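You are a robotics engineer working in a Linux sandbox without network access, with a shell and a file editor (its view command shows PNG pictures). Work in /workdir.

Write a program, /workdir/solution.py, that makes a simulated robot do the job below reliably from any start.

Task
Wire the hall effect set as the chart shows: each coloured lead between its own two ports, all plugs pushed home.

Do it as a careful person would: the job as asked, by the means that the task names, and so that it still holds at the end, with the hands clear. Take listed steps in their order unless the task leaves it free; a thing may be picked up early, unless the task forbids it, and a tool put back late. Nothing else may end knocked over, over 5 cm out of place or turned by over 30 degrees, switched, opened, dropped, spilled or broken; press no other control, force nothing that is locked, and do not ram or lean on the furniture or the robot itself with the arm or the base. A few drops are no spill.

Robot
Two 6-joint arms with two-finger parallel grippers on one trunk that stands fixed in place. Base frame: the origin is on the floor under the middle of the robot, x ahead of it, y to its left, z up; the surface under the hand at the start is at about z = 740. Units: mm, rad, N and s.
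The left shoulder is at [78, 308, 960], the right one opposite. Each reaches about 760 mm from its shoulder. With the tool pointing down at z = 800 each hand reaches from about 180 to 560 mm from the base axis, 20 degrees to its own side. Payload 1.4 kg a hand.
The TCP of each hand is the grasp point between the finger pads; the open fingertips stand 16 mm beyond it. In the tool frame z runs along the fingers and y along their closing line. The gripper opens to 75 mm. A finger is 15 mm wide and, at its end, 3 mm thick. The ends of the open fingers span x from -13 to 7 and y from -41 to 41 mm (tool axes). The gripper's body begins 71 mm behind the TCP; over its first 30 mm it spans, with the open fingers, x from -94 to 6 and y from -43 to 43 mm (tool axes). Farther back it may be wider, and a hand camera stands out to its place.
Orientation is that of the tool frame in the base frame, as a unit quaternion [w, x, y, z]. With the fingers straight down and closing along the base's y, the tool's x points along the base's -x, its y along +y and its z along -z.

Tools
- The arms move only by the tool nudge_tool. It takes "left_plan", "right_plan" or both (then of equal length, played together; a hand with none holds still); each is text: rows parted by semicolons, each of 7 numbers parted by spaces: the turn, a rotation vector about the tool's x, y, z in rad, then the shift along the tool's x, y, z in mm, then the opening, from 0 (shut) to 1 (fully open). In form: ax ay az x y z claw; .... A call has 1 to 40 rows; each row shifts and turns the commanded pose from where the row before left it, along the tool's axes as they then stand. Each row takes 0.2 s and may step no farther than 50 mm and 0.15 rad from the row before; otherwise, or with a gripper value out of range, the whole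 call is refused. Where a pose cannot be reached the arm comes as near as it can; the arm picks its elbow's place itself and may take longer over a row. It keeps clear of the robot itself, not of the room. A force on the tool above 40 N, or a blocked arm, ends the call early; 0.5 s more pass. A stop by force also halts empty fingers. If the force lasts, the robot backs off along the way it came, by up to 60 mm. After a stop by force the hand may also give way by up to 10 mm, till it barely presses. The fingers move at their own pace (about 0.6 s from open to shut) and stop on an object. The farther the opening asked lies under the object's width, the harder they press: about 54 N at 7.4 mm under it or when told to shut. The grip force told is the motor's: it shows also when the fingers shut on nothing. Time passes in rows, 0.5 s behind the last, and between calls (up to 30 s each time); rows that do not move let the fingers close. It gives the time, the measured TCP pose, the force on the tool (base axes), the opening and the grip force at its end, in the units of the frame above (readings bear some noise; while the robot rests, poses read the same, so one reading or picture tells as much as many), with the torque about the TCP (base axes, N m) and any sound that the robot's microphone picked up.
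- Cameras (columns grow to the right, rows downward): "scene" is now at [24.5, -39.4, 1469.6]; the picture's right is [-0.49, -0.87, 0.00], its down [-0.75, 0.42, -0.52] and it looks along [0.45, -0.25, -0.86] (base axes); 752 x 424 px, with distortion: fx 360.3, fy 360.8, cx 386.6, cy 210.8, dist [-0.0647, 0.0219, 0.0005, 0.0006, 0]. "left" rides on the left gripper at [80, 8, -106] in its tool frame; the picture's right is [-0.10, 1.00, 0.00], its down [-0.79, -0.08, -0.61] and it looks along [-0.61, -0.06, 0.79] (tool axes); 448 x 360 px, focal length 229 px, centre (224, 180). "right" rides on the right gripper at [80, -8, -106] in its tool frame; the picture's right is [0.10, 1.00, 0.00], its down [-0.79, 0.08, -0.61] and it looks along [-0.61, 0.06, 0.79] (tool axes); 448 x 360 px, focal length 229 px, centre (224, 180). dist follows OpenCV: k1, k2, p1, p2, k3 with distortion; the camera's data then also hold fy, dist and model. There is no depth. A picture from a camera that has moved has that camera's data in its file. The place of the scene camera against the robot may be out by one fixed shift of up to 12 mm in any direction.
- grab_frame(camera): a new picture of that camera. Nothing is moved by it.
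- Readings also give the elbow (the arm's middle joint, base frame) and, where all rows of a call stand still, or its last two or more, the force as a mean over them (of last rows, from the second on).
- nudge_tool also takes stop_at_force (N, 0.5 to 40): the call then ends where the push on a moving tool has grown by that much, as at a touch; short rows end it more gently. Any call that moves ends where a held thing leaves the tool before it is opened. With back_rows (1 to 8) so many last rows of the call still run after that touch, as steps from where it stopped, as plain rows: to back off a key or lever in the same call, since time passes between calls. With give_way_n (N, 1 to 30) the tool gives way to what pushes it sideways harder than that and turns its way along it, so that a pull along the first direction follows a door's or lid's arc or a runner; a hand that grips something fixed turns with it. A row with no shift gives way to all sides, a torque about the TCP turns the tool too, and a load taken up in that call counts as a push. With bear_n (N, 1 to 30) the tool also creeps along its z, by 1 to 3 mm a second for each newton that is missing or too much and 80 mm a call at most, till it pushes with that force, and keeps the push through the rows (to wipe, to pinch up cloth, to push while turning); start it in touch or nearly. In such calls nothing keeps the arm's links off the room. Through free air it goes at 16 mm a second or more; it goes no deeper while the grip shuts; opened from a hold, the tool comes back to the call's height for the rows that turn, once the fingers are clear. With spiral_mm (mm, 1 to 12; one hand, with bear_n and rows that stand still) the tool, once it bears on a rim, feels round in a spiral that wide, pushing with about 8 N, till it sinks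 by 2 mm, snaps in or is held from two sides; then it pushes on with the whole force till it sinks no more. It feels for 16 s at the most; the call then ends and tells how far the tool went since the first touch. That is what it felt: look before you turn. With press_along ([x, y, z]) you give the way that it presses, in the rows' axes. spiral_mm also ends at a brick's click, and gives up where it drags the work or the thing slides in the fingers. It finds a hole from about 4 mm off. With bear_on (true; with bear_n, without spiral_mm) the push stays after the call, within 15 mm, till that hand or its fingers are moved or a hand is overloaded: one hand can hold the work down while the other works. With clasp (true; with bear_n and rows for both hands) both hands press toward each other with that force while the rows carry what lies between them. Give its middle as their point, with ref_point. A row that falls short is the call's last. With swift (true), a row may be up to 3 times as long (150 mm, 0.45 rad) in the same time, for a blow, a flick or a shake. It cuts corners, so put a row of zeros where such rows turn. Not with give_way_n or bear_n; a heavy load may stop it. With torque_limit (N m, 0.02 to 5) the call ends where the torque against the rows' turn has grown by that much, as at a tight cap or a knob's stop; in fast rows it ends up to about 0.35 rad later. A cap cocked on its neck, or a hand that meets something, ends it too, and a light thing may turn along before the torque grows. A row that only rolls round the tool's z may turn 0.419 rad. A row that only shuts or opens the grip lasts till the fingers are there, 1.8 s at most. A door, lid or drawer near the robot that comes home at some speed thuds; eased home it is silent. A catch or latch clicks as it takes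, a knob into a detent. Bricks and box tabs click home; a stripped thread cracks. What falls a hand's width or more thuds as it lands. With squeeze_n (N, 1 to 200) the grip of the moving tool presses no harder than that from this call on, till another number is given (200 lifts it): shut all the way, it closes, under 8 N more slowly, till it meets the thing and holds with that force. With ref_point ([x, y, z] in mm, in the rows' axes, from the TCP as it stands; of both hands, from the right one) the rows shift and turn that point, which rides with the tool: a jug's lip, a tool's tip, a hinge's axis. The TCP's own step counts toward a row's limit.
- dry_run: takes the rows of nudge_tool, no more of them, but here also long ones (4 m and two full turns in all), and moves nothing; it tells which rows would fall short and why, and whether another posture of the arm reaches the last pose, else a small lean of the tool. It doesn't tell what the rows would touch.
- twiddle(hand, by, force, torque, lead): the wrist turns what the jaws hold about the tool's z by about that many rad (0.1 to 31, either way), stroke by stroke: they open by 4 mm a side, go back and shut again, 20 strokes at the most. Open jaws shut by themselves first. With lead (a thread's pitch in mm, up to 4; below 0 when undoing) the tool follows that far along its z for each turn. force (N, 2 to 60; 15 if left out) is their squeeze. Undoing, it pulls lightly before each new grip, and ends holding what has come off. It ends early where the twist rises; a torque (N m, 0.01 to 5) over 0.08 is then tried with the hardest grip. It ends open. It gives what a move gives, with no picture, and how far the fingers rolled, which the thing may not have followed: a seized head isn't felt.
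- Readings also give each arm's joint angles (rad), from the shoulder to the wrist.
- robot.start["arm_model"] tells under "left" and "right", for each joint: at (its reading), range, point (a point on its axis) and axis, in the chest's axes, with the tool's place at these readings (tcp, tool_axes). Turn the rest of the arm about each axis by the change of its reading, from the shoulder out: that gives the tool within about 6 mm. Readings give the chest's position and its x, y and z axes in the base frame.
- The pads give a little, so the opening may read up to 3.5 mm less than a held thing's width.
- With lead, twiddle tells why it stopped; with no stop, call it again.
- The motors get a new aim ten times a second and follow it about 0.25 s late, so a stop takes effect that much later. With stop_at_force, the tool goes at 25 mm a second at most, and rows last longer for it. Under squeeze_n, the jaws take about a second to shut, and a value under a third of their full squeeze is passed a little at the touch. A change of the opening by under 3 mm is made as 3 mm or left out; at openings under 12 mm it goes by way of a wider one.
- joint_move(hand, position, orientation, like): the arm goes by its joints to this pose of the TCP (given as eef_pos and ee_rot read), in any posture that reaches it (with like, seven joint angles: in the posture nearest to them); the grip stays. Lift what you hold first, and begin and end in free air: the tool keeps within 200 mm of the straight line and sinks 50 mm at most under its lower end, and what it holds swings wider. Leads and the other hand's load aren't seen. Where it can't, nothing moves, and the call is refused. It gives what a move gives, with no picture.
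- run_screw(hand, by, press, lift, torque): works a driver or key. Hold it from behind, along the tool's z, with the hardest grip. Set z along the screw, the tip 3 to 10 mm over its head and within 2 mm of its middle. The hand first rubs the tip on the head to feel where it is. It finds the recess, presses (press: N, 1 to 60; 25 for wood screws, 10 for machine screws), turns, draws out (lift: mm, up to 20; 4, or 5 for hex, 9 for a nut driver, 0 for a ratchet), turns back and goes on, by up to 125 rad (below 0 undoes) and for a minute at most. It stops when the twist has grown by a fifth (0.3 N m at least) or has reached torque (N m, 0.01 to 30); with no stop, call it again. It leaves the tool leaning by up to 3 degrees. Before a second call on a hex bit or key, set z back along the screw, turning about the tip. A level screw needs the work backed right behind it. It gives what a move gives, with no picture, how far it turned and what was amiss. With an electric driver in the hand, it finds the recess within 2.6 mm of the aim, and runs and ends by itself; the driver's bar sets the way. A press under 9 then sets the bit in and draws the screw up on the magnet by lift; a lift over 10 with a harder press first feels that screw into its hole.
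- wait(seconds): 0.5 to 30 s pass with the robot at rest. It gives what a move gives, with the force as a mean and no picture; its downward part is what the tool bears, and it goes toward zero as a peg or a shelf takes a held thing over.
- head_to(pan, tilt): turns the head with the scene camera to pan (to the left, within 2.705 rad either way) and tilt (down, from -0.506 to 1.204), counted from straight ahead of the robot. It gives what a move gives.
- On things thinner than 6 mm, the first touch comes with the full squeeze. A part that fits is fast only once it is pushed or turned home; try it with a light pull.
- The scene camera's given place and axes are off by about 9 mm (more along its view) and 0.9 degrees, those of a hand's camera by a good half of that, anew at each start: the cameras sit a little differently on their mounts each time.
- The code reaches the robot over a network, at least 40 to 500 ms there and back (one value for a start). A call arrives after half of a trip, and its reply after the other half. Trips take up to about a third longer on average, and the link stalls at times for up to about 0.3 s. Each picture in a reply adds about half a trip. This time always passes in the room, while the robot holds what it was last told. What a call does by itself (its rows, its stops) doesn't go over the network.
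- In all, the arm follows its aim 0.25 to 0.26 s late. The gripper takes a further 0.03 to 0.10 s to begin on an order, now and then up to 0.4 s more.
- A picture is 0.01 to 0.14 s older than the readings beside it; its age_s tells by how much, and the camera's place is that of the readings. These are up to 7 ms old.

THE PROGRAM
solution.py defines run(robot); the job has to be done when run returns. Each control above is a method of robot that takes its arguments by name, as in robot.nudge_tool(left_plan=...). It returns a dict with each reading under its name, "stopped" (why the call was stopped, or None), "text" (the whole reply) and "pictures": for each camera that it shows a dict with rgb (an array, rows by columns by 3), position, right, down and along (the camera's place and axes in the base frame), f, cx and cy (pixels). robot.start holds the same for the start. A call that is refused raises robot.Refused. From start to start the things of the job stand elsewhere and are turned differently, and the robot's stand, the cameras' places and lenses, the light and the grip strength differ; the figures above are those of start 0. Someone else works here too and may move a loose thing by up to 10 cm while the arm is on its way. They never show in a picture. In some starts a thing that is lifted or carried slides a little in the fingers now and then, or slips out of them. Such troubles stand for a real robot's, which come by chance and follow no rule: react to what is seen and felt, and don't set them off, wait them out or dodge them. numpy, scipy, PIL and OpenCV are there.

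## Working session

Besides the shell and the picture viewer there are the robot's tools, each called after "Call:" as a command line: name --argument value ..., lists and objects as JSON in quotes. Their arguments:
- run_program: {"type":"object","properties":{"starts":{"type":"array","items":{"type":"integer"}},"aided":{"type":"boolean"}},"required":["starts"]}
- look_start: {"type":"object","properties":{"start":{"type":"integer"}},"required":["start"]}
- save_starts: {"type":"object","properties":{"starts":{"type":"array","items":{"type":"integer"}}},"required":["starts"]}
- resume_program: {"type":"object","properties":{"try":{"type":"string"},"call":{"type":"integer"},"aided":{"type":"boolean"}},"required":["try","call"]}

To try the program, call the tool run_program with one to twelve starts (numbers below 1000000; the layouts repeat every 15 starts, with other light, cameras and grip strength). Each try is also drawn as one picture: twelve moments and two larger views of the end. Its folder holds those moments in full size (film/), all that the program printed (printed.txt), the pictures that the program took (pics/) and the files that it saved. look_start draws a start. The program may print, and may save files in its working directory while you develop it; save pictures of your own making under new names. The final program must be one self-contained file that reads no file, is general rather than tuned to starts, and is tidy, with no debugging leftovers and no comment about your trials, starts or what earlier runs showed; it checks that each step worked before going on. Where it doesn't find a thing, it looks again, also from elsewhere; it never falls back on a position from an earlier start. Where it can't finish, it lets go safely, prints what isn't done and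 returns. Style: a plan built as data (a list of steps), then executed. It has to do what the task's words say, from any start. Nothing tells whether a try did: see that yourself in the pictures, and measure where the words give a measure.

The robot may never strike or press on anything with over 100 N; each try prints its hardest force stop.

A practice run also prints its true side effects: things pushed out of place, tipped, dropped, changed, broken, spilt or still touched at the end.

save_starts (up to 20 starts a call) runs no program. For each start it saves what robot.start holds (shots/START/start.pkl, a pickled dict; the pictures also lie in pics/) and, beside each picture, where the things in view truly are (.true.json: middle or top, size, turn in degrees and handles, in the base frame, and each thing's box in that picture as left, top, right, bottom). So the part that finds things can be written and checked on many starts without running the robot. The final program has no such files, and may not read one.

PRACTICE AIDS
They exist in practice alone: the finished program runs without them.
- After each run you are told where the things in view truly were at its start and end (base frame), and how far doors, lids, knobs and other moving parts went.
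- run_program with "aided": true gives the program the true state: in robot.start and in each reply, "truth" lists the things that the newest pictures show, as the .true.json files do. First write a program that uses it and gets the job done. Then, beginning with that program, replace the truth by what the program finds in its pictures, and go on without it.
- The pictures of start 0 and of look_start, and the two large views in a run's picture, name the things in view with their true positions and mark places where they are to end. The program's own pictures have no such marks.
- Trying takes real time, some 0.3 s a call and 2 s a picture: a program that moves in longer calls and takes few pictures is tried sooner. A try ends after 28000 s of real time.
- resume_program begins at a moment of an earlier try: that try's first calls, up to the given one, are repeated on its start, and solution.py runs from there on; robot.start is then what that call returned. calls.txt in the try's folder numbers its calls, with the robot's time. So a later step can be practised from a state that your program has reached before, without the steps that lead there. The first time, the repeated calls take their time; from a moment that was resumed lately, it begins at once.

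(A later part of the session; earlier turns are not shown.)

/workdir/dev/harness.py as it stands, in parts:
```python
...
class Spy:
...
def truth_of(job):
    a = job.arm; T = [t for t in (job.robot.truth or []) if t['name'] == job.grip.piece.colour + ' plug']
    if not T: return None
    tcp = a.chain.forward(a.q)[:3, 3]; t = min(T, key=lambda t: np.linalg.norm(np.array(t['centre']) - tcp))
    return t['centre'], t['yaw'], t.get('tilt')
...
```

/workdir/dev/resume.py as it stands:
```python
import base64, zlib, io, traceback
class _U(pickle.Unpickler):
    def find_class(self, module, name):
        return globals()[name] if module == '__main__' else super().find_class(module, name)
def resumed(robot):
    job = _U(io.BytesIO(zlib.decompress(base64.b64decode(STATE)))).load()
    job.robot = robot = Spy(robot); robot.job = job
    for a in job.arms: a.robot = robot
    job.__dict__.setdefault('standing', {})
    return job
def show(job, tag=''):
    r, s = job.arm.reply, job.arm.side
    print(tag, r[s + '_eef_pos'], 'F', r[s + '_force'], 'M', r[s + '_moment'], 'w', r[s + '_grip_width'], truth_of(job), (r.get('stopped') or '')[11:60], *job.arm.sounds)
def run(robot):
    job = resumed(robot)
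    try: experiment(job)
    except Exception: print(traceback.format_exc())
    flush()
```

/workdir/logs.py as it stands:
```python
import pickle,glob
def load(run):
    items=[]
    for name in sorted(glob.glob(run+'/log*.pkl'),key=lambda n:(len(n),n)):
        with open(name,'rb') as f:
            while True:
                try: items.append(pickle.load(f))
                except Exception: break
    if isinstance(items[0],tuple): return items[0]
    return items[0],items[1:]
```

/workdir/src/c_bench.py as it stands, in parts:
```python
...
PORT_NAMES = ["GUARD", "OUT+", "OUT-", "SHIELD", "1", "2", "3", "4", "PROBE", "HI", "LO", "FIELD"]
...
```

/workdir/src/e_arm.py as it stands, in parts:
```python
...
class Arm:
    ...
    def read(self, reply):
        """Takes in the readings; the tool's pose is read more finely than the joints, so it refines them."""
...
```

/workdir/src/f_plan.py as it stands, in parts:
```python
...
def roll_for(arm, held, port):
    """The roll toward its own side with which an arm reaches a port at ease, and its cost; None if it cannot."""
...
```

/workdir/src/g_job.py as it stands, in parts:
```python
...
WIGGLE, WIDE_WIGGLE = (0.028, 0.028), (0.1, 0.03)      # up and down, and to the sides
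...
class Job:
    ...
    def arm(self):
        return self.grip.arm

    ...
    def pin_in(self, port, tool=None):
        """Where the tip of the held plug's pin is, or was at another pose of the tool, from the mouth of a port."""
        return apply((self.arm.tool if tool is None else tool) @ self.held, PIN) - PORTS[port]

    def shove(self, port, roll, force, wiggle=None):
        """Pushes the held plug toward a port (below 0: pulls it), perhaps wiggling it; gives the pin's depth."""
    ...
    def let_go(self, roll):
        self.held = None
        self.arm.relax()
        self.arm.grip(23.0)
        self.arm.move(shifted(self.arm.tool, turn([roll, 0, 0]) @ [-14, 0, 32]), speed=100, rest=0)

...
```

```bash
cd /workdir && cat replay.py; echo -----; cat br.sh; echo -----; ls dev states keep; echo ----; cat dev/x1.py; echo ----; cat same.py
```

```text
# replay.py RUN(017_24) CALL [srcdir] : replays a logged try offline and writes the job's state at that call to states/RUN_CALL.py
import glob,pickle,sys,os,base64,zlib
from logs import load
run_name,upto=sys.argv[1],int(sys.argv[2])
src=sys.argv[3] if len(sys.argv)>3 else '/tmp/src_'+run_name.split('_')[0]
for _f in sorted(glob.glob(src+'/*.py')): exec(compile(open(_f).read(),_f,'exec'))
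st,LOG=load('runs/'+run_name.replace('_','_start'))
calls=[l for l in LOG if l['kind'] in('call','pic')]
class Done(BaseException): pass
class Fake:
    class Refused(Exception): pass
    start=st; n=0
    def __getattr__(self,name):
        def call(**kw):
            if self.n>=upto: raise Done()
            l=calls[self.n]
            if name!=l.get('name','grab_frame'):
                print('mismatch at',self.n+1,name,l.get('name')); raise self.Refused('x')
            self.n+=1
            if l['kind']=='pic': return dict(pictures={l['cam']:l['pic']},text='')
            return l['reply']
        return call
JOBS=[]
_init=Job.__init__
def init(self,robot): _init(self,robot); JOBS.append(self)
Job.__init__=init
try: run(Fake())
except Done: pass
job=JOBS[0]; job.robot=None; job.seen=None
for a in job.arms: a.robot=None
os.makedirs('states',exist_ok=True)
open(f'states/{run_name}_{upto}.py','w').write('STATE = '+repr(base64.b64encode(zlib.compress(pickle.dumps(job))).decode())+'\n')
print(job.filled, job.grip and job.grip.piece, job.grip and job.arm.side)
-----
#!/bin/bash
# br.sh STATE EXPERIMENT
cd /workdir; cat src/*.py dev/harness.py states/$1.py dev/resume.py dev/$2.py > solution.py; python3 -m py_compile solution.py && echo built
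-----
dev:
c1.py
cal.py
fr.py
g1.py
g2.py
g3.py
harness.py
m1.py
resume.py
util.py
x1.py
x2.py
x3.py
x4.py

keep:
final_031.py
final_039.py
src_022
src_025
src_028
src_030
src_031
src_034
src_038
src_039
src_tidy

states:
017_16_515.py
017_16_517.py
017_24_317.py
023_38_617.py
025_40_244.py
028_57_576.py
----
def experiment(job):
    port, roll, arm = 2, 0.0, job.arm
    job.standing[port] = (job.grip, roll)
    try: job.seat(port, (3,))
    except Trouble as t: print(t); job.recover()
    job.wire(job.order.index('black'))
    job.standing[8] = (Grip(job.arms[1], Plug('white', [-100, 0, 5.5], 0), 0.5), 0.0)
    job.wire(job.order.index('white'))
    job.park(); job.report()
----
# same.py RUN(030_65) [srcdir] : replays a logged try and compares the calls' arguments
import glob,sys
from logs import load
run_name=sys.argv[1]; src=sys.argv[2] if len(sys.argv)>2 else 'src'
for _f in sorted(glob.glob(src+'/*.py')): exec(compile(open(_f).read(),_f,'exec'))
st,LOG=load('runs/'+run_name.replace('_','_start'))
calls=[l for l in LOG if l['kind'] in('call','pic')]
class Done(BaseException): pass
def nums(v):
    if isinstance(v,str):
        try: return np.array([float(x) for x in v.replace(';',' ').split()])
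        except ValueError: return np.array([len(v)])
    return np.ravel(v).astype(float)
class Fake:
    class Refused(Exception): pass
    start=st; n=0; worst=0
    def __getattr__(self,name):
        def call(**kw):
            l=calls[self.n]
            if name!=l.get('name','grab_frame'):
                print('mismatch at',self.n+1,name,l.get('name')); raise Done()
            self.n+=1
            if l['kind']=='pic': return dict(pictures={l['cam']:l['pic']},text='')
            for k,v in kw.items():
                a,b=nums(v),nums(l['kw'].get(k,[]))
                d=np.abs(a-b).max() if a.shape==b.shape else 99
                if d>0.05: print('differs at',self.n,name,k,d); raise Done()
                self.worst=max(self.worst,d)
            return l['reply']
        return call
f=Fake()
try: run(f)
except Done: pass
print(run_name,'calls',f.n,'of',len(calls),'worst',f.worst)
```

```bash
cd /workdir && for r in 038_start117 038_start119 034_start93 034_start96 034_start98; do echo == $r; grep -B4 "MOVED" runs/$r/printed.txt | cut -c1-220; done; diff -r keep/src_037 src | head -150
```

```text
== 038_start117
[556 #368] pick right white plug at -146, -343, turned -21 tilt 0.5 back False cost 0.8
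[568 #375] insert 11
    try FIELD #378 fit 0.50 pitch -0 pin [-0.4  0.1 -1. ] sock 1 roll 0.0 touch [2.9 0.1 0.9] ([529.0, -300.0, 776.0], -90.0, 90) 3:4.3(-12) 11:8.9(-7) IN
    home 14:11.2(-4) 17:14.6!(-1) 20:14.7!(-1)
    MOVED #389 white FIELD None -> [542.0, -300.0, 776.0]
--
[607 #401] insert 8
    try PROBE #404 fit 0.60 pitch 3 pin [-2.3  0.1  0.8] sock 0 roll 0.2 touch [-0.1 -0.6  0.4] ([528.0, -123.0, 776.0], -90.0, 87) 3:1.5(-13) 11:6.4(-8) IN
    413 stopped in row 15 (right hand): the force on the tool passed its limit at 40 N (the readings are fro
    home 14:9.2(-5) 17:9.5(-4) 20:12.7!(-1) 22:12.7!(-1)
    MOVED #417 white PROBE None -> [542.0, -122.0, 776.0]
    gaps #426 GUARD -0.13 OUT+ -0.03 OUT- 0.16
    gaps #433 SHIELD 0.42 1 -0.04 2 0.01
    gaps #440 3 -0.01 4 0.01 PROBE 2.01
[671 #440] press_again 8
    MOVED #447 white PROBE 542.0 -> [543.0, -123.0, 776.0]
    gaps #460 3 -0.14 4 -0.16 PROBE 0.29
    gaps #467 HI 0.08 LO -0.08 FIELD 1.12
[722 #467] press_again 11
    MOVED #472 white FIELD 542.0 -> [543.0, -300.0, 776.0]
== 038_start119
white lead: the plug stands in port PROBE short of home
[652 #416] reseat 8
    431 stopped in row 6 (right hand): the force on the tool passed its limit at 40 N (the readings are from
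    home 14:13.8(-6) 17:14.6(-5) 20:15.2(-4) 22:15.1(-4) 24:18.1!(-1) 22:18.4!(-1)
    MOVED #433 white PROBE None -> [542.0, -223.0, 775.0]
    gaps #442 GUARD -0.30 OUT+ 0.20 OUT- 0.11
    gaps #449 SHIELD -0.30 1 0.12 2 0.41
    gaps #456 3 -0.06 4 0.06 PROBE 1.99
[722 #456] press_again 8
    MOVED #463 white PROBE 542.0 -> [543.0, -223.0, 776.0]
== 034_start93
[152 #103] insert 2
    astray #107 left now [-2. -1. -1.]
    try OUT- #106 fit 0.50 pitch -2 pin [ 0.6 -0.7 -1.4] sock 3 roll 0.0 touch [ 2.3 -0.3 -0.2] ([530.0, 190.0, 775.0], -89.0, 91) 3:2.9(-12) 11:7.0(-7) IN
    home 14:9.7(-5) 17:10.0(-4) 20:12.4!(-2) 22:12.7!(-2)
    MOVED #121 black OUT- None -> [541.0, 190.0, 775.0]
--
    pull -3:13.0(-5) STAYS ([538.0, -255.0, 775.0], -90.0, 91)
blue lead: the plug stands in port LO short of home
[904 #515] reseat 10
    home 14:12.7(-4) 17:12.9(-4) 20:15.4!(-2) 22:15.4!(-1)
    MOVED #528 blue LO None -> [542.0, -255.0, 775.0]
    gaps #537 GUARD -0.12 OUT+ 0.53 OUT- 1.80
[946 #537] press_again 2
    MOVED #542 black OUT- 541.0 -> [542.0, 190.0, 776.0]
    MOVED #544 black OUT- 542.0 -> [543.0, 190.0, 776.0]
== 034_start96
[509 #243] lift_out [-57.83  84.23 465.  ]
[528 #247] insert 1
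    try OUT+ #249 fit 0.56 pitch 3 pin [-0.8 -0.1  1.5] sock 1 roll 0.0 touch [ 2.5 -0.7  1.4] ([477.0, 134.0, 777.0], -89.0, 91) 3:3.3(-14) 11:10.3(-7) IN
    home 14:13.3(-4) 17:15.9(-2) 20:16.8!(-1) 22:16.6!(-1)
    MOVED #262 red OUT+ None -> [492.0, 135.0, 776.0]
--
    home 14:14.1!(0) 17:14.2!(0)
    astray #472 left now [-1. -0. -1.]
    gaps #475 GUARD -0.06 OUT+ 1.37 OUT- 0.06
[1011 #475] press_again 1
    MOVED #480 red OUT+ 492.0 -> [493.0, 135.0, 776.0]
== 034_start98
[262 #159] pick right black plug at -130, 7, turned 59 tilt 0.7 back False cost 2.3
[276 #166] insert 2
    try OUT- #169 fit 0.34 pitch -0 pin [-1.5 -0.2  0.2] sock 2 roll 0.55 touch [0.1 0.2 1.9] ([531.0, 140.0, 777.0], 86.0, 88) 3:0.8(-11) 11:5.1(-7) IN
    home 14:9.4!(-1) 17:11.7!(-1)
    MOVED #177 black OUT- None -> [542.0, 140.0, 777.0]
--
    try 2 #424 fit 0.60 pitch 2 pin [-0.8 -0.2  1. ] sock 0 roll 0.0 touch [ 1.9 -0.2  2.3] ([529.0, -37.0, 777.0], -90.0, 89) 3:3.5(-12) 11:8.8(-6) IN
    home 14:14.5!(0) 17:14.8!(0)
    gaps #443 GUARD 0.24 OUT+ -0.24 OUT- 1.11
[772 #443] press_again 2
    MOVED #448 black OUT- 542.0 -> [543.0, 140.0, 776.0]diff: keep/src_037: No such file or directory
```

```bash
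cd /workdir && cat dev/resume.py; cat > an26.py <<'EOF'
# calls round the snap of plugs that stayed short
import sys,re
from logs import load
for run in sys.argv[1:]:
    st,LOG=load('runs/'+run)
    moved=[(int(m[1]),m[2],m[3]) for s in open(f'runs/{run}/printed.txt') if (m:=re.match(r'\s+MOVED #(\d+) (\w+) (\S+) None',s))]
    for n,colour,port in moved:
        print('==',run,colour,port)
        for l in LOG:
            if l['kind']=='call' and n-7<=l['call']<=n+3:
                r=l['reply']; side='left' if 'left_plan' in l['kw'] else 'right'
                rows=l['kw'].get(side+'_plan','').count(';')+1
                T=[(t['centre'],t['yaw'],t.get('tilt')) for t in r.get('truth',[]) if t['name']==colour+' plug' and t['centre'][2]>770]
                print(l['call'],l['name'],side,rows,'SNAP' if 'snap' in r['text'] else '',r.get('stopped') and r['stopped'][:30],r.get(side+'_force'),r.get(side+'_grip_width'),T)
EOF
python3 an26.py 038_start117 038_start119 034_start93 034_start96 034_start98 2>&1 | cut -c1-200
```

```text
import base64, zlib, io, traceback
class _U(pickle.Unpickler):
    def find_class(self, module, name):
        return globals()[name] if module == '__main__' else super().find_class(module, name)
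def resumed(robot):
    job = _U(io.BytesIO(zlib.decompress(base64.b64decode(STATE)))).load()
    job.robot = robot = Spy(robot); robot.job = job
    for a in job.arms: a.robot = robot
    job.__dict__.setdefault('standing', {})
    return job
def show(job, tag=''):
    r, s = job.arm.reply, job.arm.side
    print(tag, r[s + '_eef_pos'], 'F', r[s + '_force'], 'M', r[s + '_moment'], 'w', r[s + '_grip_width'], truth_of(job), (r.get('stopped') or '')[11:60], *job.arm.sounds)
def run(robot):
    job = resumed(robot)
    try: experiment(job)
    except Exception: print(traceback.format_exc())
    flush()
== 038_start117 white FIELD
382 nudge_tool right 3  None [-16.2, -0.2, -0.3] 9.1 [([536.0, -300.0, 776.0], -90.0, 91)]
383 nudge_tool right 11  stopped in row 11 (right hand) [1.5, 1.1, 0.2] 9.1 [([539.0, -300.0, 776.0], -90.0, 90)]
384 joint_move right 1  None [-1.9, 0.7, -0.3] 9.1 [([539.0, -300.0, 776.0], -90.0, 90)]
385 nudge_tool right 14 SNAP stopped in row 14 (right hand) [0.0, 0.6, -0.1] 9.5 [([542.0, -300.0, 776.0], -90.0, 90)]
386 joint_move right 1  None [-1.6, 0.7, 0.8] 9.5 [([542.0, -300.0, 776.0], -90.0, 90)]
387 nudge_tool right 6  stopped in row 6 (right hand): [-1.0, 0.9, 1.9] 9.5 [([542.0, -300.0, 776.0], -90.0, 90)]
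388 joint_move right 1  None [-2.4, 0.2, 0.7] 9.5 [([542.0, -300.0, 776.0], -90.0, 90)]
389 nudge_tool right 3  None [0.1, -0.8, 1.1] 9.5 [([542.0, -300.0, 776.0], -90.0, 90)]
390 nudge_tool right 2  None [-0.8, 0.1, 0.0] 22.4 [([542.0, -300.0, 776.0], -90.0, 90)]
391 nudge_tool right 4  None [7.4, 0.5, -2.6] 22.4 [([542.0, -300.0, 776.0], -90.0, 90)]
392 nudge_tool right 11  None [-3.8, 5.3, -3.9] 22.4 [([542.0, -300.0, 776.0], -90.0, 90)]
== 038_start117 white PROBE
410 joint_move right 1  None [-1.6, -1.5, 0.7] 9.5 [([538.0, -123.0, 776.0], -89.0, 89), ([542.0, -300.0, 776.0], -90.0, 90)]
411 nudge_tool right 14  stopped in row 14 (right hand) [-0.4, -0.5, 1.3] 9.5 [([539.0, -123.0, 776.0], -89.0, 90), ([542.0, -300.0, 776.0], -90.0, 90)]
412 joint_move right 1  None [3.2, 1.5, 0.9] 9.5 [([539.0, -123.0, 776.0], -89.0, 90), ([542.0, -300.0, 776.0], -90.0, 90)]
413 nudge_tool right 15 SNAP stopped in row 15 (right hand) [0.9, 0.6, 2.0] 9.5 [([542.0, -122.0, 776.0], -91.0, 90), ([542.0, -300.0, 776.0], -90.0, 90)]
414 joint_move right 1  None [-3.4, -0.1, 0.8] 9.5 [([542.0, -122.0, 776.0], -91.0, 90), ([542.0, -300.0, 776.0], -90.0, 90)]
415 nudge_tool right 6  stopped in row 6 (right hand): [-2.3, 0.2, 1.9] 9.5 [([542.0, -122.0, 776.0], -91.0, 90), ([542.0, -300.0, 776.0], -90.0, 90)]
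416 joint_move right 1  None [0.5, 0.2, 1.0] 9.5 [([542.0, -122.0, 776.0], -91.0, 90), ([542.0, -300.0, 776.0], -90.0, 90)]
417 nudge_tool right 3  None [0.2, -0.1, 0.1] 9.5 [([542.0, -122.0, 776.0], -91.0, 90), ([542.0, -300.0, 776.0], -90.0, 90)]
418 nudge_tool right 2  None [-0.7, 0.3, 1.5] 22.4 [([542.0, -122.0, 776.0], -91.0, 90), ([542.0, -300.0, 776.0], -90.0, 90)]
419 nudge_tool right 4  None [9.7, 4.6, -2.4] 22.4 [([542.0, -122.0, 776.0], -91.0, 90), ([542.0, -300.0, 776.0], -90.0, 90)]
420 nudge_tool right 14  None [-3.5, 4.6, -3.3] 22.4 [([542.0, -122.0, 776.0], -91.0, 90), ([542.0, -300.0, 776.0], -90.0, 90)]
== 038_start119 white PROBE
426 joint_move right 1  None [-2.2, 0.0, 1.2] 9.4 [([539.0, -223.0, 775.0], -90.0, 92), ([543.0, -400.0, 776.0], -90.0, 90)]
427 nudge_tool right 15  stopped in row 10 (right hand) [-5.3, -0.3, -0.4] 9.4 [([539.0, -223.0, 775.0], -90.0, 92), ([543.0, -400.0, 776.0], -90.0, 90)]
428 joint_move right 1  None [3.2, 0.3, -0.1] 9.4 [([539.0, -223.0, 775.0], -90.0, 92), ([543.0, -400.0, 776.0], -90.0, 90)]
429 nudge_tool right 15 SNAP stopped in row 10 (right hand) [-3.8, -0.8, -2.2] 9.4 [([542.0, -223.0, 775.0], -90.0, 92), ([543.0, -400.0, 776.0], -90.0, 90)]
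430 joint_move right 1  None [0.6, -0.2, -2.1] 9.4 [([542.0, -223.0, 775.0], -90.0, 92), ([543.0, -400.0, 776.0], -90.0, 90)]
431 nudge_tool right 6  stopped in row 6 (right hand): [-1.9, 1.7, 2.1] 9.4 [([542.0, -223.0, 775.0], -90.0, 91), ([543.0, -400.0, 776.0], -90.0, 90)]
432 joint_move right 1  None [-0.8, 0.3, 1.2] 9.4 [([542.0, -223.0, 775.0], -90.0, 91), ([543.0, -400.0, 776.0], -90.0, 90)]
433 nudge_tool right 3  None [-0.7, 1.8, 1.2] 9.4 [([542.0, -223.0, 775.0], -90.0, 91), ([543.0, -400.0, 776.0], -90.0, 90)]
434 nudge_tool right 2  None [0.1, 0.1, 0.1] 22.6 [([542.0, -223.0, 775.0], -90.0, 91), ([543.0, -400.0, 776.0], -90.0, 90)]
435 nudge_tool right 4  None [8.2, 1.0, -3.0] 22.6 [([542.0, -223.0, 775.0], -90.0, 91), ([543.0, -400.0, 776.0], -90.0, 90)]
436 nudge_tool right 12  None [-3.3, 5.9, -3.7] 22.6 [([542.0, -223.0, 775.0], -90.0, 91), ([543.0, -400.0, 776.0], -90.0, 90)]
== 034_start93 black OUT-
114 joint_move right 1  None [0.5, 0.2, 0.2] 24.3 [([538.0, 190.0, 775.0], -90.0, 91)]
115 nudge_tool left 14  stopped in row 14 (left hand): [0.0, -1.1, 0.0] 10.0 [([539.0, 190.0, 775.0], -90.0, 92)]
116 joint_move right 1  None [0.1, -0.1, -0.3] 24.3 [([539.0, 190.0, 775.0], -90.0, 92)]
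117 nudge_tool left 15 SNAP stopped in row 15 (left hand): [-0.7, -0.3, -0.1] 10.0 [([541.0, 190.0, 775.0], -90.0, 92)]
118 joint_move right 1  None [-0.5, 0.2, -0.2] 24.3 [([541.0, 190.0, 775.0], -90.0, 92)]
119 nudge_tool left 6  stopped in row 6 (left hand):  [1.0, -1.6, 1.1] 10.0 [([541.0, 190.0, 775.0], -90.0, 92)]
120 joint_move right 1  None [-0.1, 0.3, 0.5] 24.3 [([541.0, 190.0, 775.0], -90.0, 92)]
121 nudge_tool left 3  None [0.2, -0.1, -0.2] 10.0 [([541.0, 190.0, 775.0], -90.0, 92)]
122 nudge_tool left 2  None [1.0, 0.6, -0.4] 23.0 [([541.0, 190.0, 776.0], -90.0, 91)]
123 nudge_tool left 4  None [7.6, -1.3, -2.8] 23.0 [([541.0, 190.0, 776.0], -90.0, 91)]
124 nudge_tool left 12  None [-3.8, -5.6, -2.9] 23.0 [([541.0, 190.0, 776.0], -90.0, 91)]
== 034_start93 blue LO
521 joint_move right 1  None [-2.0, 0.5, 0.9] 10.0 [([543.0, -78.0, 776.0], -90.0, 90), ([539.0, -255.0, 776.0], -90.0, 90)]
522 nudge_tool right 14  stopped in row 14 (right hand) [-1.1, 0.8, 1.5] 10.0 [([543.0, -78.0, 776.0], -90.0, 90), ([539.0, -255.0, 776.0], -90.0, 91)]
523 joint_move right 1  None [-2.5, -0.2, 1.0] 10.0 [([543.0, -78.0, 776.0], -90.0, 90), ([539.0, -255.0, 776.0], -90.0, 91)]
524 nudge_tool right 15 SNAP stopped in row 15 (right hand) [-1.1, 0.6, -1.1] 10.0 [([543.0, -78.0, 776.0], -90.0, 90), ([541.0, -255.0, 776.0], -90.0, 91)]
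525 joint_move right 1  None [-2.4, 0.1, -1.4] 10.0 [([543.0, -78.0, 776.0], -90.0, 90), ([541.0, -255.0, 776.0], -90.0, 91)]
526 nudge_tool right 6  stopped in row 6 (right hand): [-1.1, 0.4, 1.4] 10.0 [([543.0, -78.0, 776.0], -90.0, 90), ([542.0, -255.0, 775.0], -90.0, 91)]
527 joint_move right 1  None [-2.7, 0.4, 0.1] 10.0 [([543.0, -78.0, 776.0], -90.0, 90), ([542.0, -255.0, 775.0], -90.0, 91)]
528 nudge_tool right 3  None [-0.1, -0.4, 1.1] 10.0 [([543.0, -78.0, 776.0], -90.0, 90), ([542.0, -255.0, 775.0], -90.0, 91)]
529 nudge_tool right 2  None [-0.4, 0.6, -0.5] 23.0 [([543.0, -78.0, 776.0], -90.0, 90), ([542.0, -255.0, 776.0], -90.0, 91)]
530 nudge_tool right 4  None [8.7, 0.3, -3.1] 23.0 [([543.0, -78.0, 776.0], -90.0, 90), ([542.0, -255.0, 776.0], -90.0, 91)]
531 nudge_tool right 12  None [-3.7, 5.0, -3.5] 23.0 [([543.0, -78.0, 776.0], -90.0, 90), ([542.0, -255.0, 776.0], -90.0, 91)]
== 034_start96 red OUT+
255 joint_move right 1  None [0.4, 0.7, -0.5] 23.5 [([489.0, 135.0, 776.0], -90.0, 91)]
256 nudge_tool left 14  stopped in row 14 (left hand): [1.6, -1.4, -0.2] 9.4 [([491.0, 135.0, 776.0], -90.0, 91)]
257 joint_move right 1  None [0.7, 0.4, 0.9] 23.5 [([491.0, 135.0, 776.0], -90.0, 91)]
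258 nudge_tool left 15 SNAP stopped in row 15 (left hand): [-0.1, -0.1, 1.4] 9.4 [([492.0, 135.0, 775.0], -90.0, 91)]
259 joint_move right 1  None [0.8, 0.0, -0.7] 23.5 [([492.0, 135.0, 775.0], -90.0, 91)]
260 nudge_tool left 6  stopped in row 6 (left hand):  [-0.4, -1.1, 1.9] 9.4 [([492.0, 135.0, 776.0], -90.0, 91)]
261 joint_move right 1  None [-0.4, -0.2, -0.1] 23.5 [([492.0, 135.0, 776.0], -90.0, 91)]
262 nudge_tool left 3  None [0.0, -0.8, -0.3] 9.4 [([492.0, 135.0, 776.0], -90.0, 91)]
263 nudge_tool left 2  None [1.1, 0.5, -0.4] 23.4 [([492.0, 135.0, 776.0], -90.0, 91)]
264 nudge_tool left 4  None [8.1, -2.3, -2.4] 23.4 [([492.0, 135.0, 776.0], -90.0, 91)]
265 nudge_tool left 14  None [-4.2, -5.4, -4.3] 23.4 [([492.0, 135.0, 776.0], -90.0, 91)]
== 034_start98 black OUT-
170 nudge_tool right 8  None [-8.0, -7.5, 3.2] 9.4 [([526.0, 139.0, 777.0], 86.0, 89), ([543.0, -82.0, 776.0], -90.0, 90)]
171 nudge_tool right 4  None [-12.3, -10.9, 4.1] 9.4 [([531.0, 140.0, 777.0], 86.0, 88), ([543.0, -82.0, 776.0], -90.0, 90)]
172 nudge_tool right 2  None [-14.2, -9.5, 2.7] 9.4 [([532.0, 140.0, 777.0], 86.0, 88), ([543.0, -82.0, 776.0], -91.0, 90)]
173 nudge_tool right 3  None [-15.5, -3.8, 0.4] 9.4 [([536.0, 140.0, 777.0], 87.0, 88), ([543.0, -82.0, 776.0], -91.0, 90)]
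174 nudge_tool right 11 SNAP stopped in row 11 (right hand) [-3.3, -3.6, 1.0] 9.4 [([542.0, 140.0, 776.0], 88.0, 89), ([543.0, -82.0, 776.0], -91.0, 90)]
175 joint_move right 1  None [-3.9, -2.4, 1.4] 9.4 [([542.0, 140.0, 776.0], 88.0, 89), ([543.0, -82.0, 776.0], -91.0, 90)]
176 nudge_tool right 4  None [-24.6, -5.3, 1.1] 9.4 [([542.0, 140.0, 776.0], 88.0, 89), ([543.0, -82.0, 776.0], -91.0, 90)]
177 nudge_tool right 4  None [-12.2, -10.1, 2.9] 9.4 [([542.0, 140.0, 777.0], 87.0, 89), ([543.0, -82.0, 776.0], -91.0, 90)]
178 nudge_tool right 2  None [-8.6, -7.1, 2.5] 22.4 [([542.0, 140.0, 776.0], 89.0, 90), ([543.0, -82.0, 776.0], -91.0, 90)]
179 nudge_tool right 4  None [6.9, 8.1, -3.3] 22.4 [([542.0, 140.0, 776.0], 90.0, 90), ([543.0, -82.0, 776.0], -91.0, 90)]
180 nudge_tool right 19  None [-2.7, 4.6, -3.0] 22.4 [([542.0, 140.0, 776.0], 90.0, 90), ([543.0, -82.0, 776.0], -91.0, 90)]
```

```bash
cd /workdir && for s in "038_117 386 keep/src_038" "038_117 414 keep/src_038" "038_119 430 keep/src_038" "034_93 118 keep/src_034" "034_93 525 keep/src_034" "034_96 259 keep/src_034" "034_98 175 keep/src_034"; do (timeout 560 python3 replay.py $s 2>&1 | tail -2 | cut -c1-200; echo "done $s") & done; wait; ls states; nproc
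```

```text
{1, 4} black plug at -82, -34, turned -12 left
done 034_93 118 keep/src_034
black lead: the black plug at -126, -34, turned -39 lies too close to another cord
{1, 4, 6} black plug at -128, 3, turned 57 right
done 034_98 175 keep/src_034
{0, 2, 3, 6, 8, 11} red plug at -112, 241, turned -10 left
done 034_96 259 keep/src_034
white lead: the plug stands in port PROBE short of home
{0, 1, 2, 3, 4, 5, 6, 7, 9, 10, 11} white plug at -120, -112, turned 0 right
done 038_119 430 keep/src_038
{0, 1, 2, 3, 4, 5, 6, 7, 9, 10} white plug at -144, -342, turned -22 right
done 038_117 386 keep/src_038
{0, 1, 2, 3, 4, 5, 6, 7, 9, 10, 11} white plug at -121, -205, turned 19 right
done 038_117 414 keep/src_038
blue lead: the plug stands in port LO short of home
{0, 1, 2, 3, 4, 5, 6, 7, 8, 9, 11} blue plug at -120, -245, turned 0 right
done 034_93 525 keep/src_034
017_16_515.py
017_16_517.py
017_24_317.py
023_38_617.py
025_40_244.py
028_57_576.py
034_93_118.py
034_93_525.py
034_96_259.py
034_98_175.py
038_117_386.py
038_117_414.py
038_119_430.py
2
```

```bash
cd /workdir && python3 - <<'EOF'
names="038_117_386 038_117_414 038_119_430 034_93_118 034_93_525 034_96_259 034_98_175".split()
force=dict(zip(names,(17,20,24,20,20,20,14)))
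out='STATES = [\n'
for n in names:
    s=open(f'states/{n}.py').read().split(' = ',1)[1].strip()
    out+=f'({n!r},{force[n]},{s}),\n'
open('states/short.py','w').write(out+']\n')
EOF
cat > dev/x5.py <<'EOF'
def resumed(robot):
    jobs = [(n, f, _U(io.BytesIO(zlib.decompress(base64.b64decode(s)))).load()) for n, f, s in STATES]
    n, f, job = min(jobs, key=lambda j: np.linalg.norm(np.subtract(j[2].arm.reply[j[2].arm.side + '_eef_pos'], robot.start[j[2].arm.side + '_eef_pos'])))
    job.robot = robot = Spy(robot); robot.job = job; job.snap_force = f; print(n, f)
    for a in job.arms: a.robot = robot
    return job
def experiment(job):
    port = min(range(12), key=lambda p: np.linalg.norm(job.pin_in(p)[1:]))
    roll = roll_for(job.arm, job.held, port)[0]
    print(PORT_NAMES[port], roll, job.pin_in(port))
    f = job.snap_force
    for force in (min(f + 3, 24), min(f + 3, 24), min(f + 6, 24)):
        d = job.shove(port, roll, force, WIGGLE); print(force, round(d, 1), truth_of(job), job.arm.width)
    job.let_go(roll); print(truth_of(job))
EOF
./br.sh short x5; ls runs | tail -5
```

```text
built
040_start143
040_start144
040_start145
040_start146
040_start147
```

Call:
resume_program --try "038_start117" --call 386 --aided true

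```text
start 117: the program ran to its end; ended at 600 s after 9 calls; force stops 0; side effects: none; picture: runs/041_start117/film.png
truly, at the start (base frame, mm): blue lead middle [327.0, 316.0, 743.0]; blue plug middle [442.0, 357.0, 745.0], turned -91.0 degrees; blue plug middle [441.0, 272.0, 745.0], turned -91.0 degrees; red lead middle [332.0, 159.0, 743.0]; red plug middle [427.0, 236.0, 745.0], turned -71.0 degrees; red plug middle [454.0, 156.0, 745.0], turned -71.0 degrees; white lead middle [300.0, -59.0, 743.0]; white plug middle [401.0, 10.0, 745.0], turned -76.0 degrees; white plug middle [422.0, -73.0, 745.0], turned -76.0 degrees; black lead middle [379.0, -73.0, 743.0]; black plug middle [492.0, -30.0, 745.0], turned -88.0 degrees; black plug middle [495.0, -114.0, 745.0], turned -91.0 degrees; yellow lead middle [329.0, -188.0, 743.0]; yellow plug middle [450.0, -179.0, 745.0], turned -106.0 degrees; yellow plug middle [427.0, -261.0, 745.0], turned -106.0 degrees; green lead middle [254.0, -276.0, 742.0]
truly, at the end (base frame, mm): blue lead middle [459.0, -177.0, 763.0]; blue plug middle [543.0, -255.0, 776.0], turned -90.0 degrees; blue plug middle [543.0, -78.0, 776.0], turned -90.0 degrees; red lead middle [437.0, 147.0, 757.0]; red plug middle [543.0, 235.0, 776.0], turned -90.0 degrees; red plug middle [543.0, 57.0, 776.0], turned -90.0 degrees; white lead middle [393.0, -303.0, 750.0]; white plug middle [437.0, -215.0, 746.0], turned -71.0 degrees; white plug middle [543.0, -300.0, 776.0], turned -90.0 degrees; black lead middle [443.0, 79.0, 758.0]; black plug middle [543.0, 190.0, 776.0], turned -90.0 degrees; black plug middle [543.0, -33.0, 776.0], turned -90.0 degrees; yellow lead middle [443.0, -102.0, 757.0];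 yellow plug middle [543.0, 12.0, 776.0], turned -90.0 degrees; yellow plug middle [543.0, -210.0, 776.0], turned -90.0 degrees; green lead middle [436.0, 187.0, 758.0]
038_117_386 17
FIELD 0.0 [15.61  0.47  0.26]
20 15.5 ([543.0, -300.0, 776.0], -90.0, 91) 9.5
20 15.6 ([543.0, -300.0, 776.0], -90.0, 90) 9.5
23 15.7 ([543.0, -300.0, 776.0], -90.0, 90) 9.5
([543.0, -300.0, 776.0], -90.0, 90)
```

Call:
resume_program --try "038_start117" --call 414 --aided true

```text
start 117: the program ran to its end; ended at 643 s after 9 calls; force stops 4, the hardest at 40 N; side effects: none; picture: runs/042_start117/film.png
truly, at the start (base frame, mm): blue lead middle [327.0, 316.0, 743.0]; blue plug middle [442.0, 357.0, 745.0], turned -91.0 degrees; blue plug middle [441.0, 272.0, 745.0], turned -91.0 degrees; red lead middle [332.0, 159.0, 743.0]; red plug middle [427.0, 236.0, 745.0], turned -71.0 degrees; red plug middle [454.0, 156.0, 745.0], turned -71.0 degrees; white lead middle [300.0, -59.0, 743.0]; white plug middle [401.0, 10.0, 745.0], turned -76.0 degrees; white plug middle [422.0, -73.0, 745.0], turned -76.0 degrees; black lead middle [379.0, -73.0, 743.0]; black plug middle [492.0, -30.0, 745.0], turned -88.0 degrees; black plug middle [495.0, -114.0, 745.0], turned -91.0 degrees; yellow lead middle [329.0, -188.0, 743.0]; yellow plug middle [450.0, -179.0, 745.0], turned -106.0 degrees; yellow plug middle [427.0, -261.0, 745.0], turned -106.0 degrees; green lead middle [254.0, -276.0, 742.0]
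truly, at the end (base frame, mm): blue lead middle [459.0, -177.0, 762.0]; blue plug middle [543.0, -255.0, 776.0], turned -90.0 degrees; blue plug middle [543.0, -78.0, 776.0], turned -90.0 degrees; red lead middle [437.0, 147.0, 757.0]; red plug middle [543.0, 235.0, 776.0], turned -90.0 degrees; red plug middle [543.0, 57.0, 776.0], turned -90.0 degrees; white lead middle [435.0, -213.0, 757.0]; white plug middle [542.0, -122.0, 776.0], turned -90.0 degrees; white plug middle [542.0, -300.0, 776.0], turned -90.0 degrees; black lead middle [442.0, 79.0, 758.0]; black plug middle [543.0, 190.0, 776.0], turned -90.0 degrees; black plug middle [543.0, -33.0, 776.0], turned -90.0 degrees; yellow lead middle [443.0, -101.0, 757.0]; yellow plug middle [543.0, 12.0, 776.0], turned -90.0 degrees; yellow plug middle [543.0, -210.0, 776.0], turned -90.0 degrees; green lead middle [436.0, 187.0, 758.0]
038_117_414 20
PROBE 0.2 [13.72  0.    0.18]
    1 stopped in row 8 (right hand): the force on the tool passed its limit at 40 N (the readings are from
23 12.2 ([542.0, -122.0, 776.0], -91.0, 90) 9.5
    3 stopped in row 8 (right hand): the force on the tool passed its limit at 40 N (the readings are from
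23 12.5 ([542.0, -122.0, 776.0], -91.0, 90) 9.5
    5 stopped in row 9 (right hand): the force on the tool passed its limit at 40 N (the readings are from
24 12.6 ([542.0, -122.0, 776.0], -90.0, 90) 9.5
([542.0, -122.0, 776.0], -90.0, 90)
```

Call:
resume_program --try "038_start119" --call 430 --aided true

```text
start 119: the program ran to its end; ended at 693 s after 9 calls; force stops 5, the hardest at 40 N; side effects: none; picture: runs/043_start119/film.png
truly, at the start (base frame, mm): blue lead middle [259.0, 91.0, 742.0]; blue plug middle [338.0, 184.0, 745.0], turned -61.0 degrees; blue plug middle [380.0, 110.0, 745.0], turned -61.0 degrees; red lead middle [293.0, -35.0, 744.0]; red plug middle [392.0, 35.0, 745.0], turned -75.0 degrees; red plug middle [415.0, -47.0, 745.0], turned -76.0 degrees; white lead middle [351.0, -49.0, 743.0]; white plug middle [468.0, -10.0, 745.0], turned -92.0 degrees; white plug middle [463.0, -95.0, 745.0], turned -92.0 degrees; black lead middle [388.0, -243.0, 743.0]; black plug middle [509.0, -223.0, 745.0], turned -101.0 degrees; black plug middle [492.0, -307.0, 745.0], turned -100.0 degrees; yellow lead middle [308.0, -212.0, 743.0]; yellow plug middle [427.0, -180.0, 745.0], turned -94.0 degrees; yellow plug middle [418.0, -264.0, 745.0], turned -99.0 degrees; green lead middle [249.0, -418.0, 742.0]
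truly, at the end (base frame, mm): blue lead middle [436.0, -267.0, 757.0]; blue plug middle [543.0, -178.0, 776.0], turned -90.0 degrees; blue plug middle [543.0, -355.0, 776.0], turned -90.0 degrees; red lead middle [437.0, 46.0, 757.0]; red plug middle [543.0, 135.0, 776.0], turned -90.0 degrees; red plug middle [543.0, -43.0, 776.0], turned -90.0 degrees; white lead middle [435.0, -313.0, 758.0]; white plug middle [542.0, -223.0, 776.0], turned -90.0 degrees; white plug middle [543.0, -400.0, 776.0], turned -90.0 degrees; black lead middle [442.0, -22.0, 758.0]; black plug middle [543.0, 90.0, 776.0], turned -90.0 degrees; black plug middle [543.0, -133.0, 776.0], turned -90.0 degrees; yellow lead middle [443.0, -199.0, 758.0]; yellow plug middle [543.0, -88.0, 776.0], turned -90.0 degrees; yellow plug middle [543.0, -310.0, 776.0], turned -90.0 degrees; green lead middle [436.0, 90.0, 758.0]
038_119_430 24
PROBE 0.0 [19.07 -0.22  4.13]
    1 stopped in row 7 (right hand): the force on the tool passed its limit at 40 N (the readings are from
24 18.1 ([542.0, -223.0, 776.0], -90.0, 91) 9.4
    3 stopped in row 8 (right hand): the force on the tool passed its limit at 40 N (the readings are from
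24 17.9 ([542.0, -223.0, 776.0], -90.0, 91) 9.4
    5 stopped in row 7 (right hand): the force on the tool passed its limit at 40 N (the readings are from
24 18.2 ([542.0, -223.0, 776.0], -90.0, 91) 9.4
([542.0, -223.0, 776.0], -90.0, 91)
```

Call:
resume_program --try "034_start93" --call 118 --aided true

```text
start 93: the program ran to its end; ended at 191 s after 9 calls; force stops 0; side effects: none; picture: runs/044_start93/film.png
truly, at the start (base frame, mm): blue lead middle [238.0, 185.0, 741.0]; blue plug middle [329.0, 267.0, 745.0], turned -68.0 degrees; blue plug middle [360.0, 189.0, 745.0], turned -68.0 degrees; red lead middle [347.0, 86.0, 743.0]; red plug middle [460.0, 133.0, 745.0], turned -88.0 degrees; red plug middle [463.0, 48.0, 745.0], turned -88.0 degrees; white lead middle [318.0, -42.0, 743.0]; white plug middle [436.0, 4.0, 745.0], turned -85.0 degrees; white plug middle [428.0, -80.0, 745.0], turned -87.0 degrees; black lead middle [357.0, -64.0, 743.0]; black plug middle [478.0, -45.0, 745.0], turned -102.0 degrees; black plug middle [459.0, -129.0, 745.0], turned -98.0 degrees; yellow lead middle [329.0, -241.0, 743.0]; yellow plug middle [440.0, -190.0, 745.0], turned -86.0 degrees; yellow plug middle [447.0, -275.0, 745.0], turned -86.0 degrees; green lead middle [337.0, -288.0, 743.0]
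truly, at the end (base frame, mm): blue lead middle [238.0, 185.0, 741.0]; blue plug middle [329.0, 267.0, 745.0], turned -68.0 degrees; blue plug middle [360.0, 189.0, 745.0], turned -68.0 degrees; red lead middle [436.0, 146.0, 757.0]; red plug middle [543.0, 235.0, 776.0], turned -90.0 degrees; red plug middle [543.0, 57.0, 776.0], turned -90.0 degrees; white lead middle [326.0, -27.0, 742.0]; white plug middle [437.0, 4.0, 746.0], turned -93.0 degrees; white plug middle [443.0, -55.0, 746.0], turned -90.0 degrees; black lead middle [425.0, 60.0, 753.0]; black plug middle [543.0, 190.0, 776.0], turned -89.0 degrees; black plug middle [450.0, -128.0, 746.0], turned -152.0 degrees; yellow lead middle [329.0, -241.0, 743.0]; yellow plug middle [440.0, -190.0, 745.0], turned -86.0 degrees; yellow plug middle [447.0, -275.0, 745.0], turned -86.0 degrees; green lead middle [337.0, -288.0, 743.0]
034_93_118 20
OUT- -0.0 [13.44 -0.36  0.19]
23 13.7 ([543.0, 190.0, 775.0], -89.0, 92) 10.0
23 14.1 ([543.0, 190.0, 775.0], -89.0, 92) 10.0
24 14.0 ([543.0, 190.0, 776.0], -89.0, 91) 10.0
([543.0, 190.0, 776.0], -89.0, 91)
```

Call:
resume_program --try "034_start93" --call 525 --aided true

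```text
start 93: the program ran to its end; ended at 942 s after 9 calls; force stops 0; side effects: none; picture: runs/045_start93/film.png
truly, at the start (base frame, mm): blue lead middle [238.0, 185.0, 741.0]; blue plug middle [329.0, 267.0, 745.0], turned -68.0 degrees; blue plug middle [360.0, 189.0, 745.0], turned -68.0 degrees; red lead middle [347.0, 86.0, 743.0]; red plug middle [460.0, 133.0, 745.0], turned -88.0 degrees; red plug middle [463.0, 48.0, 745.0], turned -88.0 degrees; white lead middle [318.0, -42.0, 743.0]; white plug middle [436.0, 4.0, 745.0], turned -85.0 degrees; white plug middle [428.0, -80.0, 745.0], turned -87.0 degrees; black lead middle [357.0, -64.0, 743.0]; black plug middle [478.0, -45.0, 745.0], turned -102.0 degrees; black plug middle [459.0, -129.0, 745.0], turned -98.0 degrees; yellow lead middle [329.0, -241.0, 743.0]; yellow plug middle [440.0, -190.0, 745.0], turned -86.0 degrees; yellow plug middle [447.0, -275.0, 745.0], turned -86.0 degrees; green lead middle [337.0, -288.0, 743.0]
truly, at the end (base frame, mm): blue lead middle [436.0, -165.0, 760.0]; blue plug middle [543.0, -78.0, 776.0], turned -90.0 degrees; blue plug middle [543.0, -255.0, 775.0], turned -89.0 degrees; red lead middle [436.0, 146.0, 757.0]; red plug middle [543.0, 235.0, 776.0], turned -90.0 degrees; red plug middle [543.0, 57.0, 776.0], turned -90.0 degrees; white lead middle [437.0, -214.0, 757.0]; white plug middle [543.0, -300.0, 776.0], turned 90.0 degrees; white plug middle [543.0, -123.0, 776.0], turned -90.0 degrees; black lead middle [447.0, 71.0, 763.0]; black plug middle [541.0, 190.0, 776.0], turned -89.0 degrees; black plug middle [543.0, -33.0, 776.0], turned -90.0 degrees; yellow lead middle [444.0, -102.0, 761.0]; yellow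 plug middle [543.0, 12.0, 776.0], turned -90.0 degrees; yellow plug middle [543.0, -210.0, 776.0], turned -90.0 degrees; green lead middle [474.0, 216.0, 778.0]
034_93_525 20
LO 0.0 [16.4   0.24  2.32]
23 16.6 ([543.0, -255.0, 775.0], -89.0, 92) 10.0
23 16.5 ([543.0, -255.0, 775.0], -89.0, 91) 10.0
24 16.5 ([543.0, -255.0, 775.0], -89.0, 92) 10.0
([543.0, -255.0, 775.0], -89.0, 92)
```

Call:
resume_program --try "034_start96" --call 259 --aided true

```text
start 96: the program ran to its end; ended at 572 s after 9 calls; force stops 2, the hardest at 40 N; side effects: none; picture: runs/046_start96/film.png
truly, at the start (base frame, mm): blue lead middle [305.0, 314.0, 741.0]; blue plug middle [425.0, 287.0, 745.0], turned -124.0 degrees; blue plug middle [379.0, 218.0, 745.0], turned -120.0 degrees; red lead middle [329.0, 182.0, 743.0]; red plug middle [451.0, 176.0, 745.0], turned -112.0 degrees; red plug middle [417.0, 98.0, 745.0], turned -113.0 degrees; white lead middle [322.0, 11.0, 743.0]; white plug middle [441.0, 38.0, 745.0], turned -97.0 degrees; white plug middle [430.0, -46.0, 745.0], turned -97.0 degrees; black lead middle [316.0, -164.0, 743.0]; black plug middle [432.0, -124.0, 745.0], turned -91.0 degrees; black plug middle [430.0, -209.0, 745.0], turned -91.0 degrees; yellow lead middle [273.0, -330.0, 743.0]; yellow plug middle [390.0, -293.0, 745.0], turned -93.0 degrees; yellow plug middle [386.0, -378.0, 745.0], turned -93.0 degrees; green lead middle [363.0, -535.0, 743.0]
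truly, at the end (base frame, mm): blue lead middle [305.0, 314.0, 741.0]; blue plug middle [425.0, 287.0, 745.0], turned -124.0 degrees; blue plug middle [378.0, 217.0, 746.0], turned -121.0 degrees; red lead middle [349.0, 99.0, 769.0]; red plug middle [399.0, -6.0, 746.0], turned 46.0 degrees; red plug middle [492.0, 135.0, 776.0], turned -90.0 degrees; white lead middle [388.0, -316.0, 766.0]; white plug middle [493.0, -400.0, 776.0], turned 90.0 degrees; white plug middle [493.0, -223.0, 776.0], turned -90.0 degrees; black lead middle [396.0, -16.0, 764.0]; black plug middle [493.0, -133.0, 776.0], turned -90.0 degrees; black plug middle [493.0, 90.0, 776.0], turned 90.0 degrees; yellow lead middle [273.0, -330.0, 743.0]; yellow plug middle [390.0, -293.0, 746.0], turned -93.0 degrees; yellow plug middle [386.0, -378.0, 746.0], turned -93.0 degrees; green lead middle [409.0, 94.0, 759.0]
034_96_259 20
OUT+ -0.0 [17.79  0.77 -0.25]
    1 stopped in row 8 (left hand): the force on the tool passed its limit at 40 N (the readings are from 
23 16.3 ([492.0, 135.0, 776.0], -90.0, 91) 9.4
23 16.8 ([492.0, 135.0, 775.0], -89.0, 92) 9.4
    5 stopped in row 7 (left hand): the force on the tool passed its limit at 40 N (the readings are from 
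24 16.8 ([492.0, 135.0, 776.0], -90.0, 91) 9.4
([492.0, 135.0, 776.0], -90.0, 91)
```

Call:
resume_program --try "034_start98" --call 175 --aided true

```text
start 98: the program ran to its end; ended at 309 s after 9 calls; force stops 0; side effects: none; picture: runs/047_start98/film.png
truly, at the start (base frame, mm): blue lead middle [336.0, 244.0, 744.0]; blue plug middle [427.0, 331.0, 745.0], turned -65.0 degrees; blue plug middle [455.0, 248.0, 746.0], turned -64.0 degrees; red lead middle [386.0, 180.0, 743.0]; red plug middle [508.0, 211.0, 745.0], turned -94.0 degrees; red plug middle [492.0, 128.0, 745.0], turned -95.0 degrees; white lead middle [354.0, 108.0, 743.0]; white plug middle [471.0, 74.0, 745.0], turned -125.0 degrees; white plug middle [422.0, 6.0, 745.0], turned -126.0 degrees; black lead middle [379.0, -113.0, 743.0]; black plug middle [492.0, -65.0, 745.0], turned -87.0 degrees; black plug middle [496.0, -150.0, 745.0], turned -87.0 degrees; yellow lead middle [261.0, -199.0, 743.0]; yellow plug middle [372.0, -146.0, 746.0], turned -86.0 degrees; yellow plug middle [378.0, -235.0, 745.0], turned -86.0 degrees; green lead middle [319.0, -302.0, 743.0]
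truly, at the end (base frame, mm): blue lead middle [333.0, 252.0, 743.0]; blue plug middle [427.0, 331.0, 745.0], turned -65.0 degrees; blue plug middle [454.0, 251.0, 746.0], turned -75.0 degrees; red lead middle [437.0, 102.0, 757.0]; red plug middle [543.0, 185.0, 776.0], turned -90.0 degrees; red plug middle [543.0, 7.0, 776.0], turned -90.0 degrees; white lead middle [353.0, 106.0, 743.0]; white plug middle [470.0, 74.0, 746.0], turned -125.0 degrees; white plug middle [422.0, 6.0, 746.0], turned -126.0 degrees; black lead middle [507.0, 59.0, 774.0]; black plug middle [543.0, 140.0, 776.0], turned 91.0 degrees; yellow lead middle [379.0, -109.0, 743.0]; green lead middle [319.0, -302.0, 743.0]; wiring chart middle [748.0, -22.0, 911.0], turned -88.0 degrees
034_98_175 14
OUT- 0.55 [10.35 -1.34  2.38]
17 10.5 ([543.0, 140.0, 776.0], 88.0, 89) 9.4
17 10.9 ([543.0, 140.0, 776.0], 88.0, 89) 9.4
20 11.1 ([543.0, 140.0, 776.0], 90.0, 90) 9.4
([543.0, 140.0, 776.0], 91.0, 90)
```

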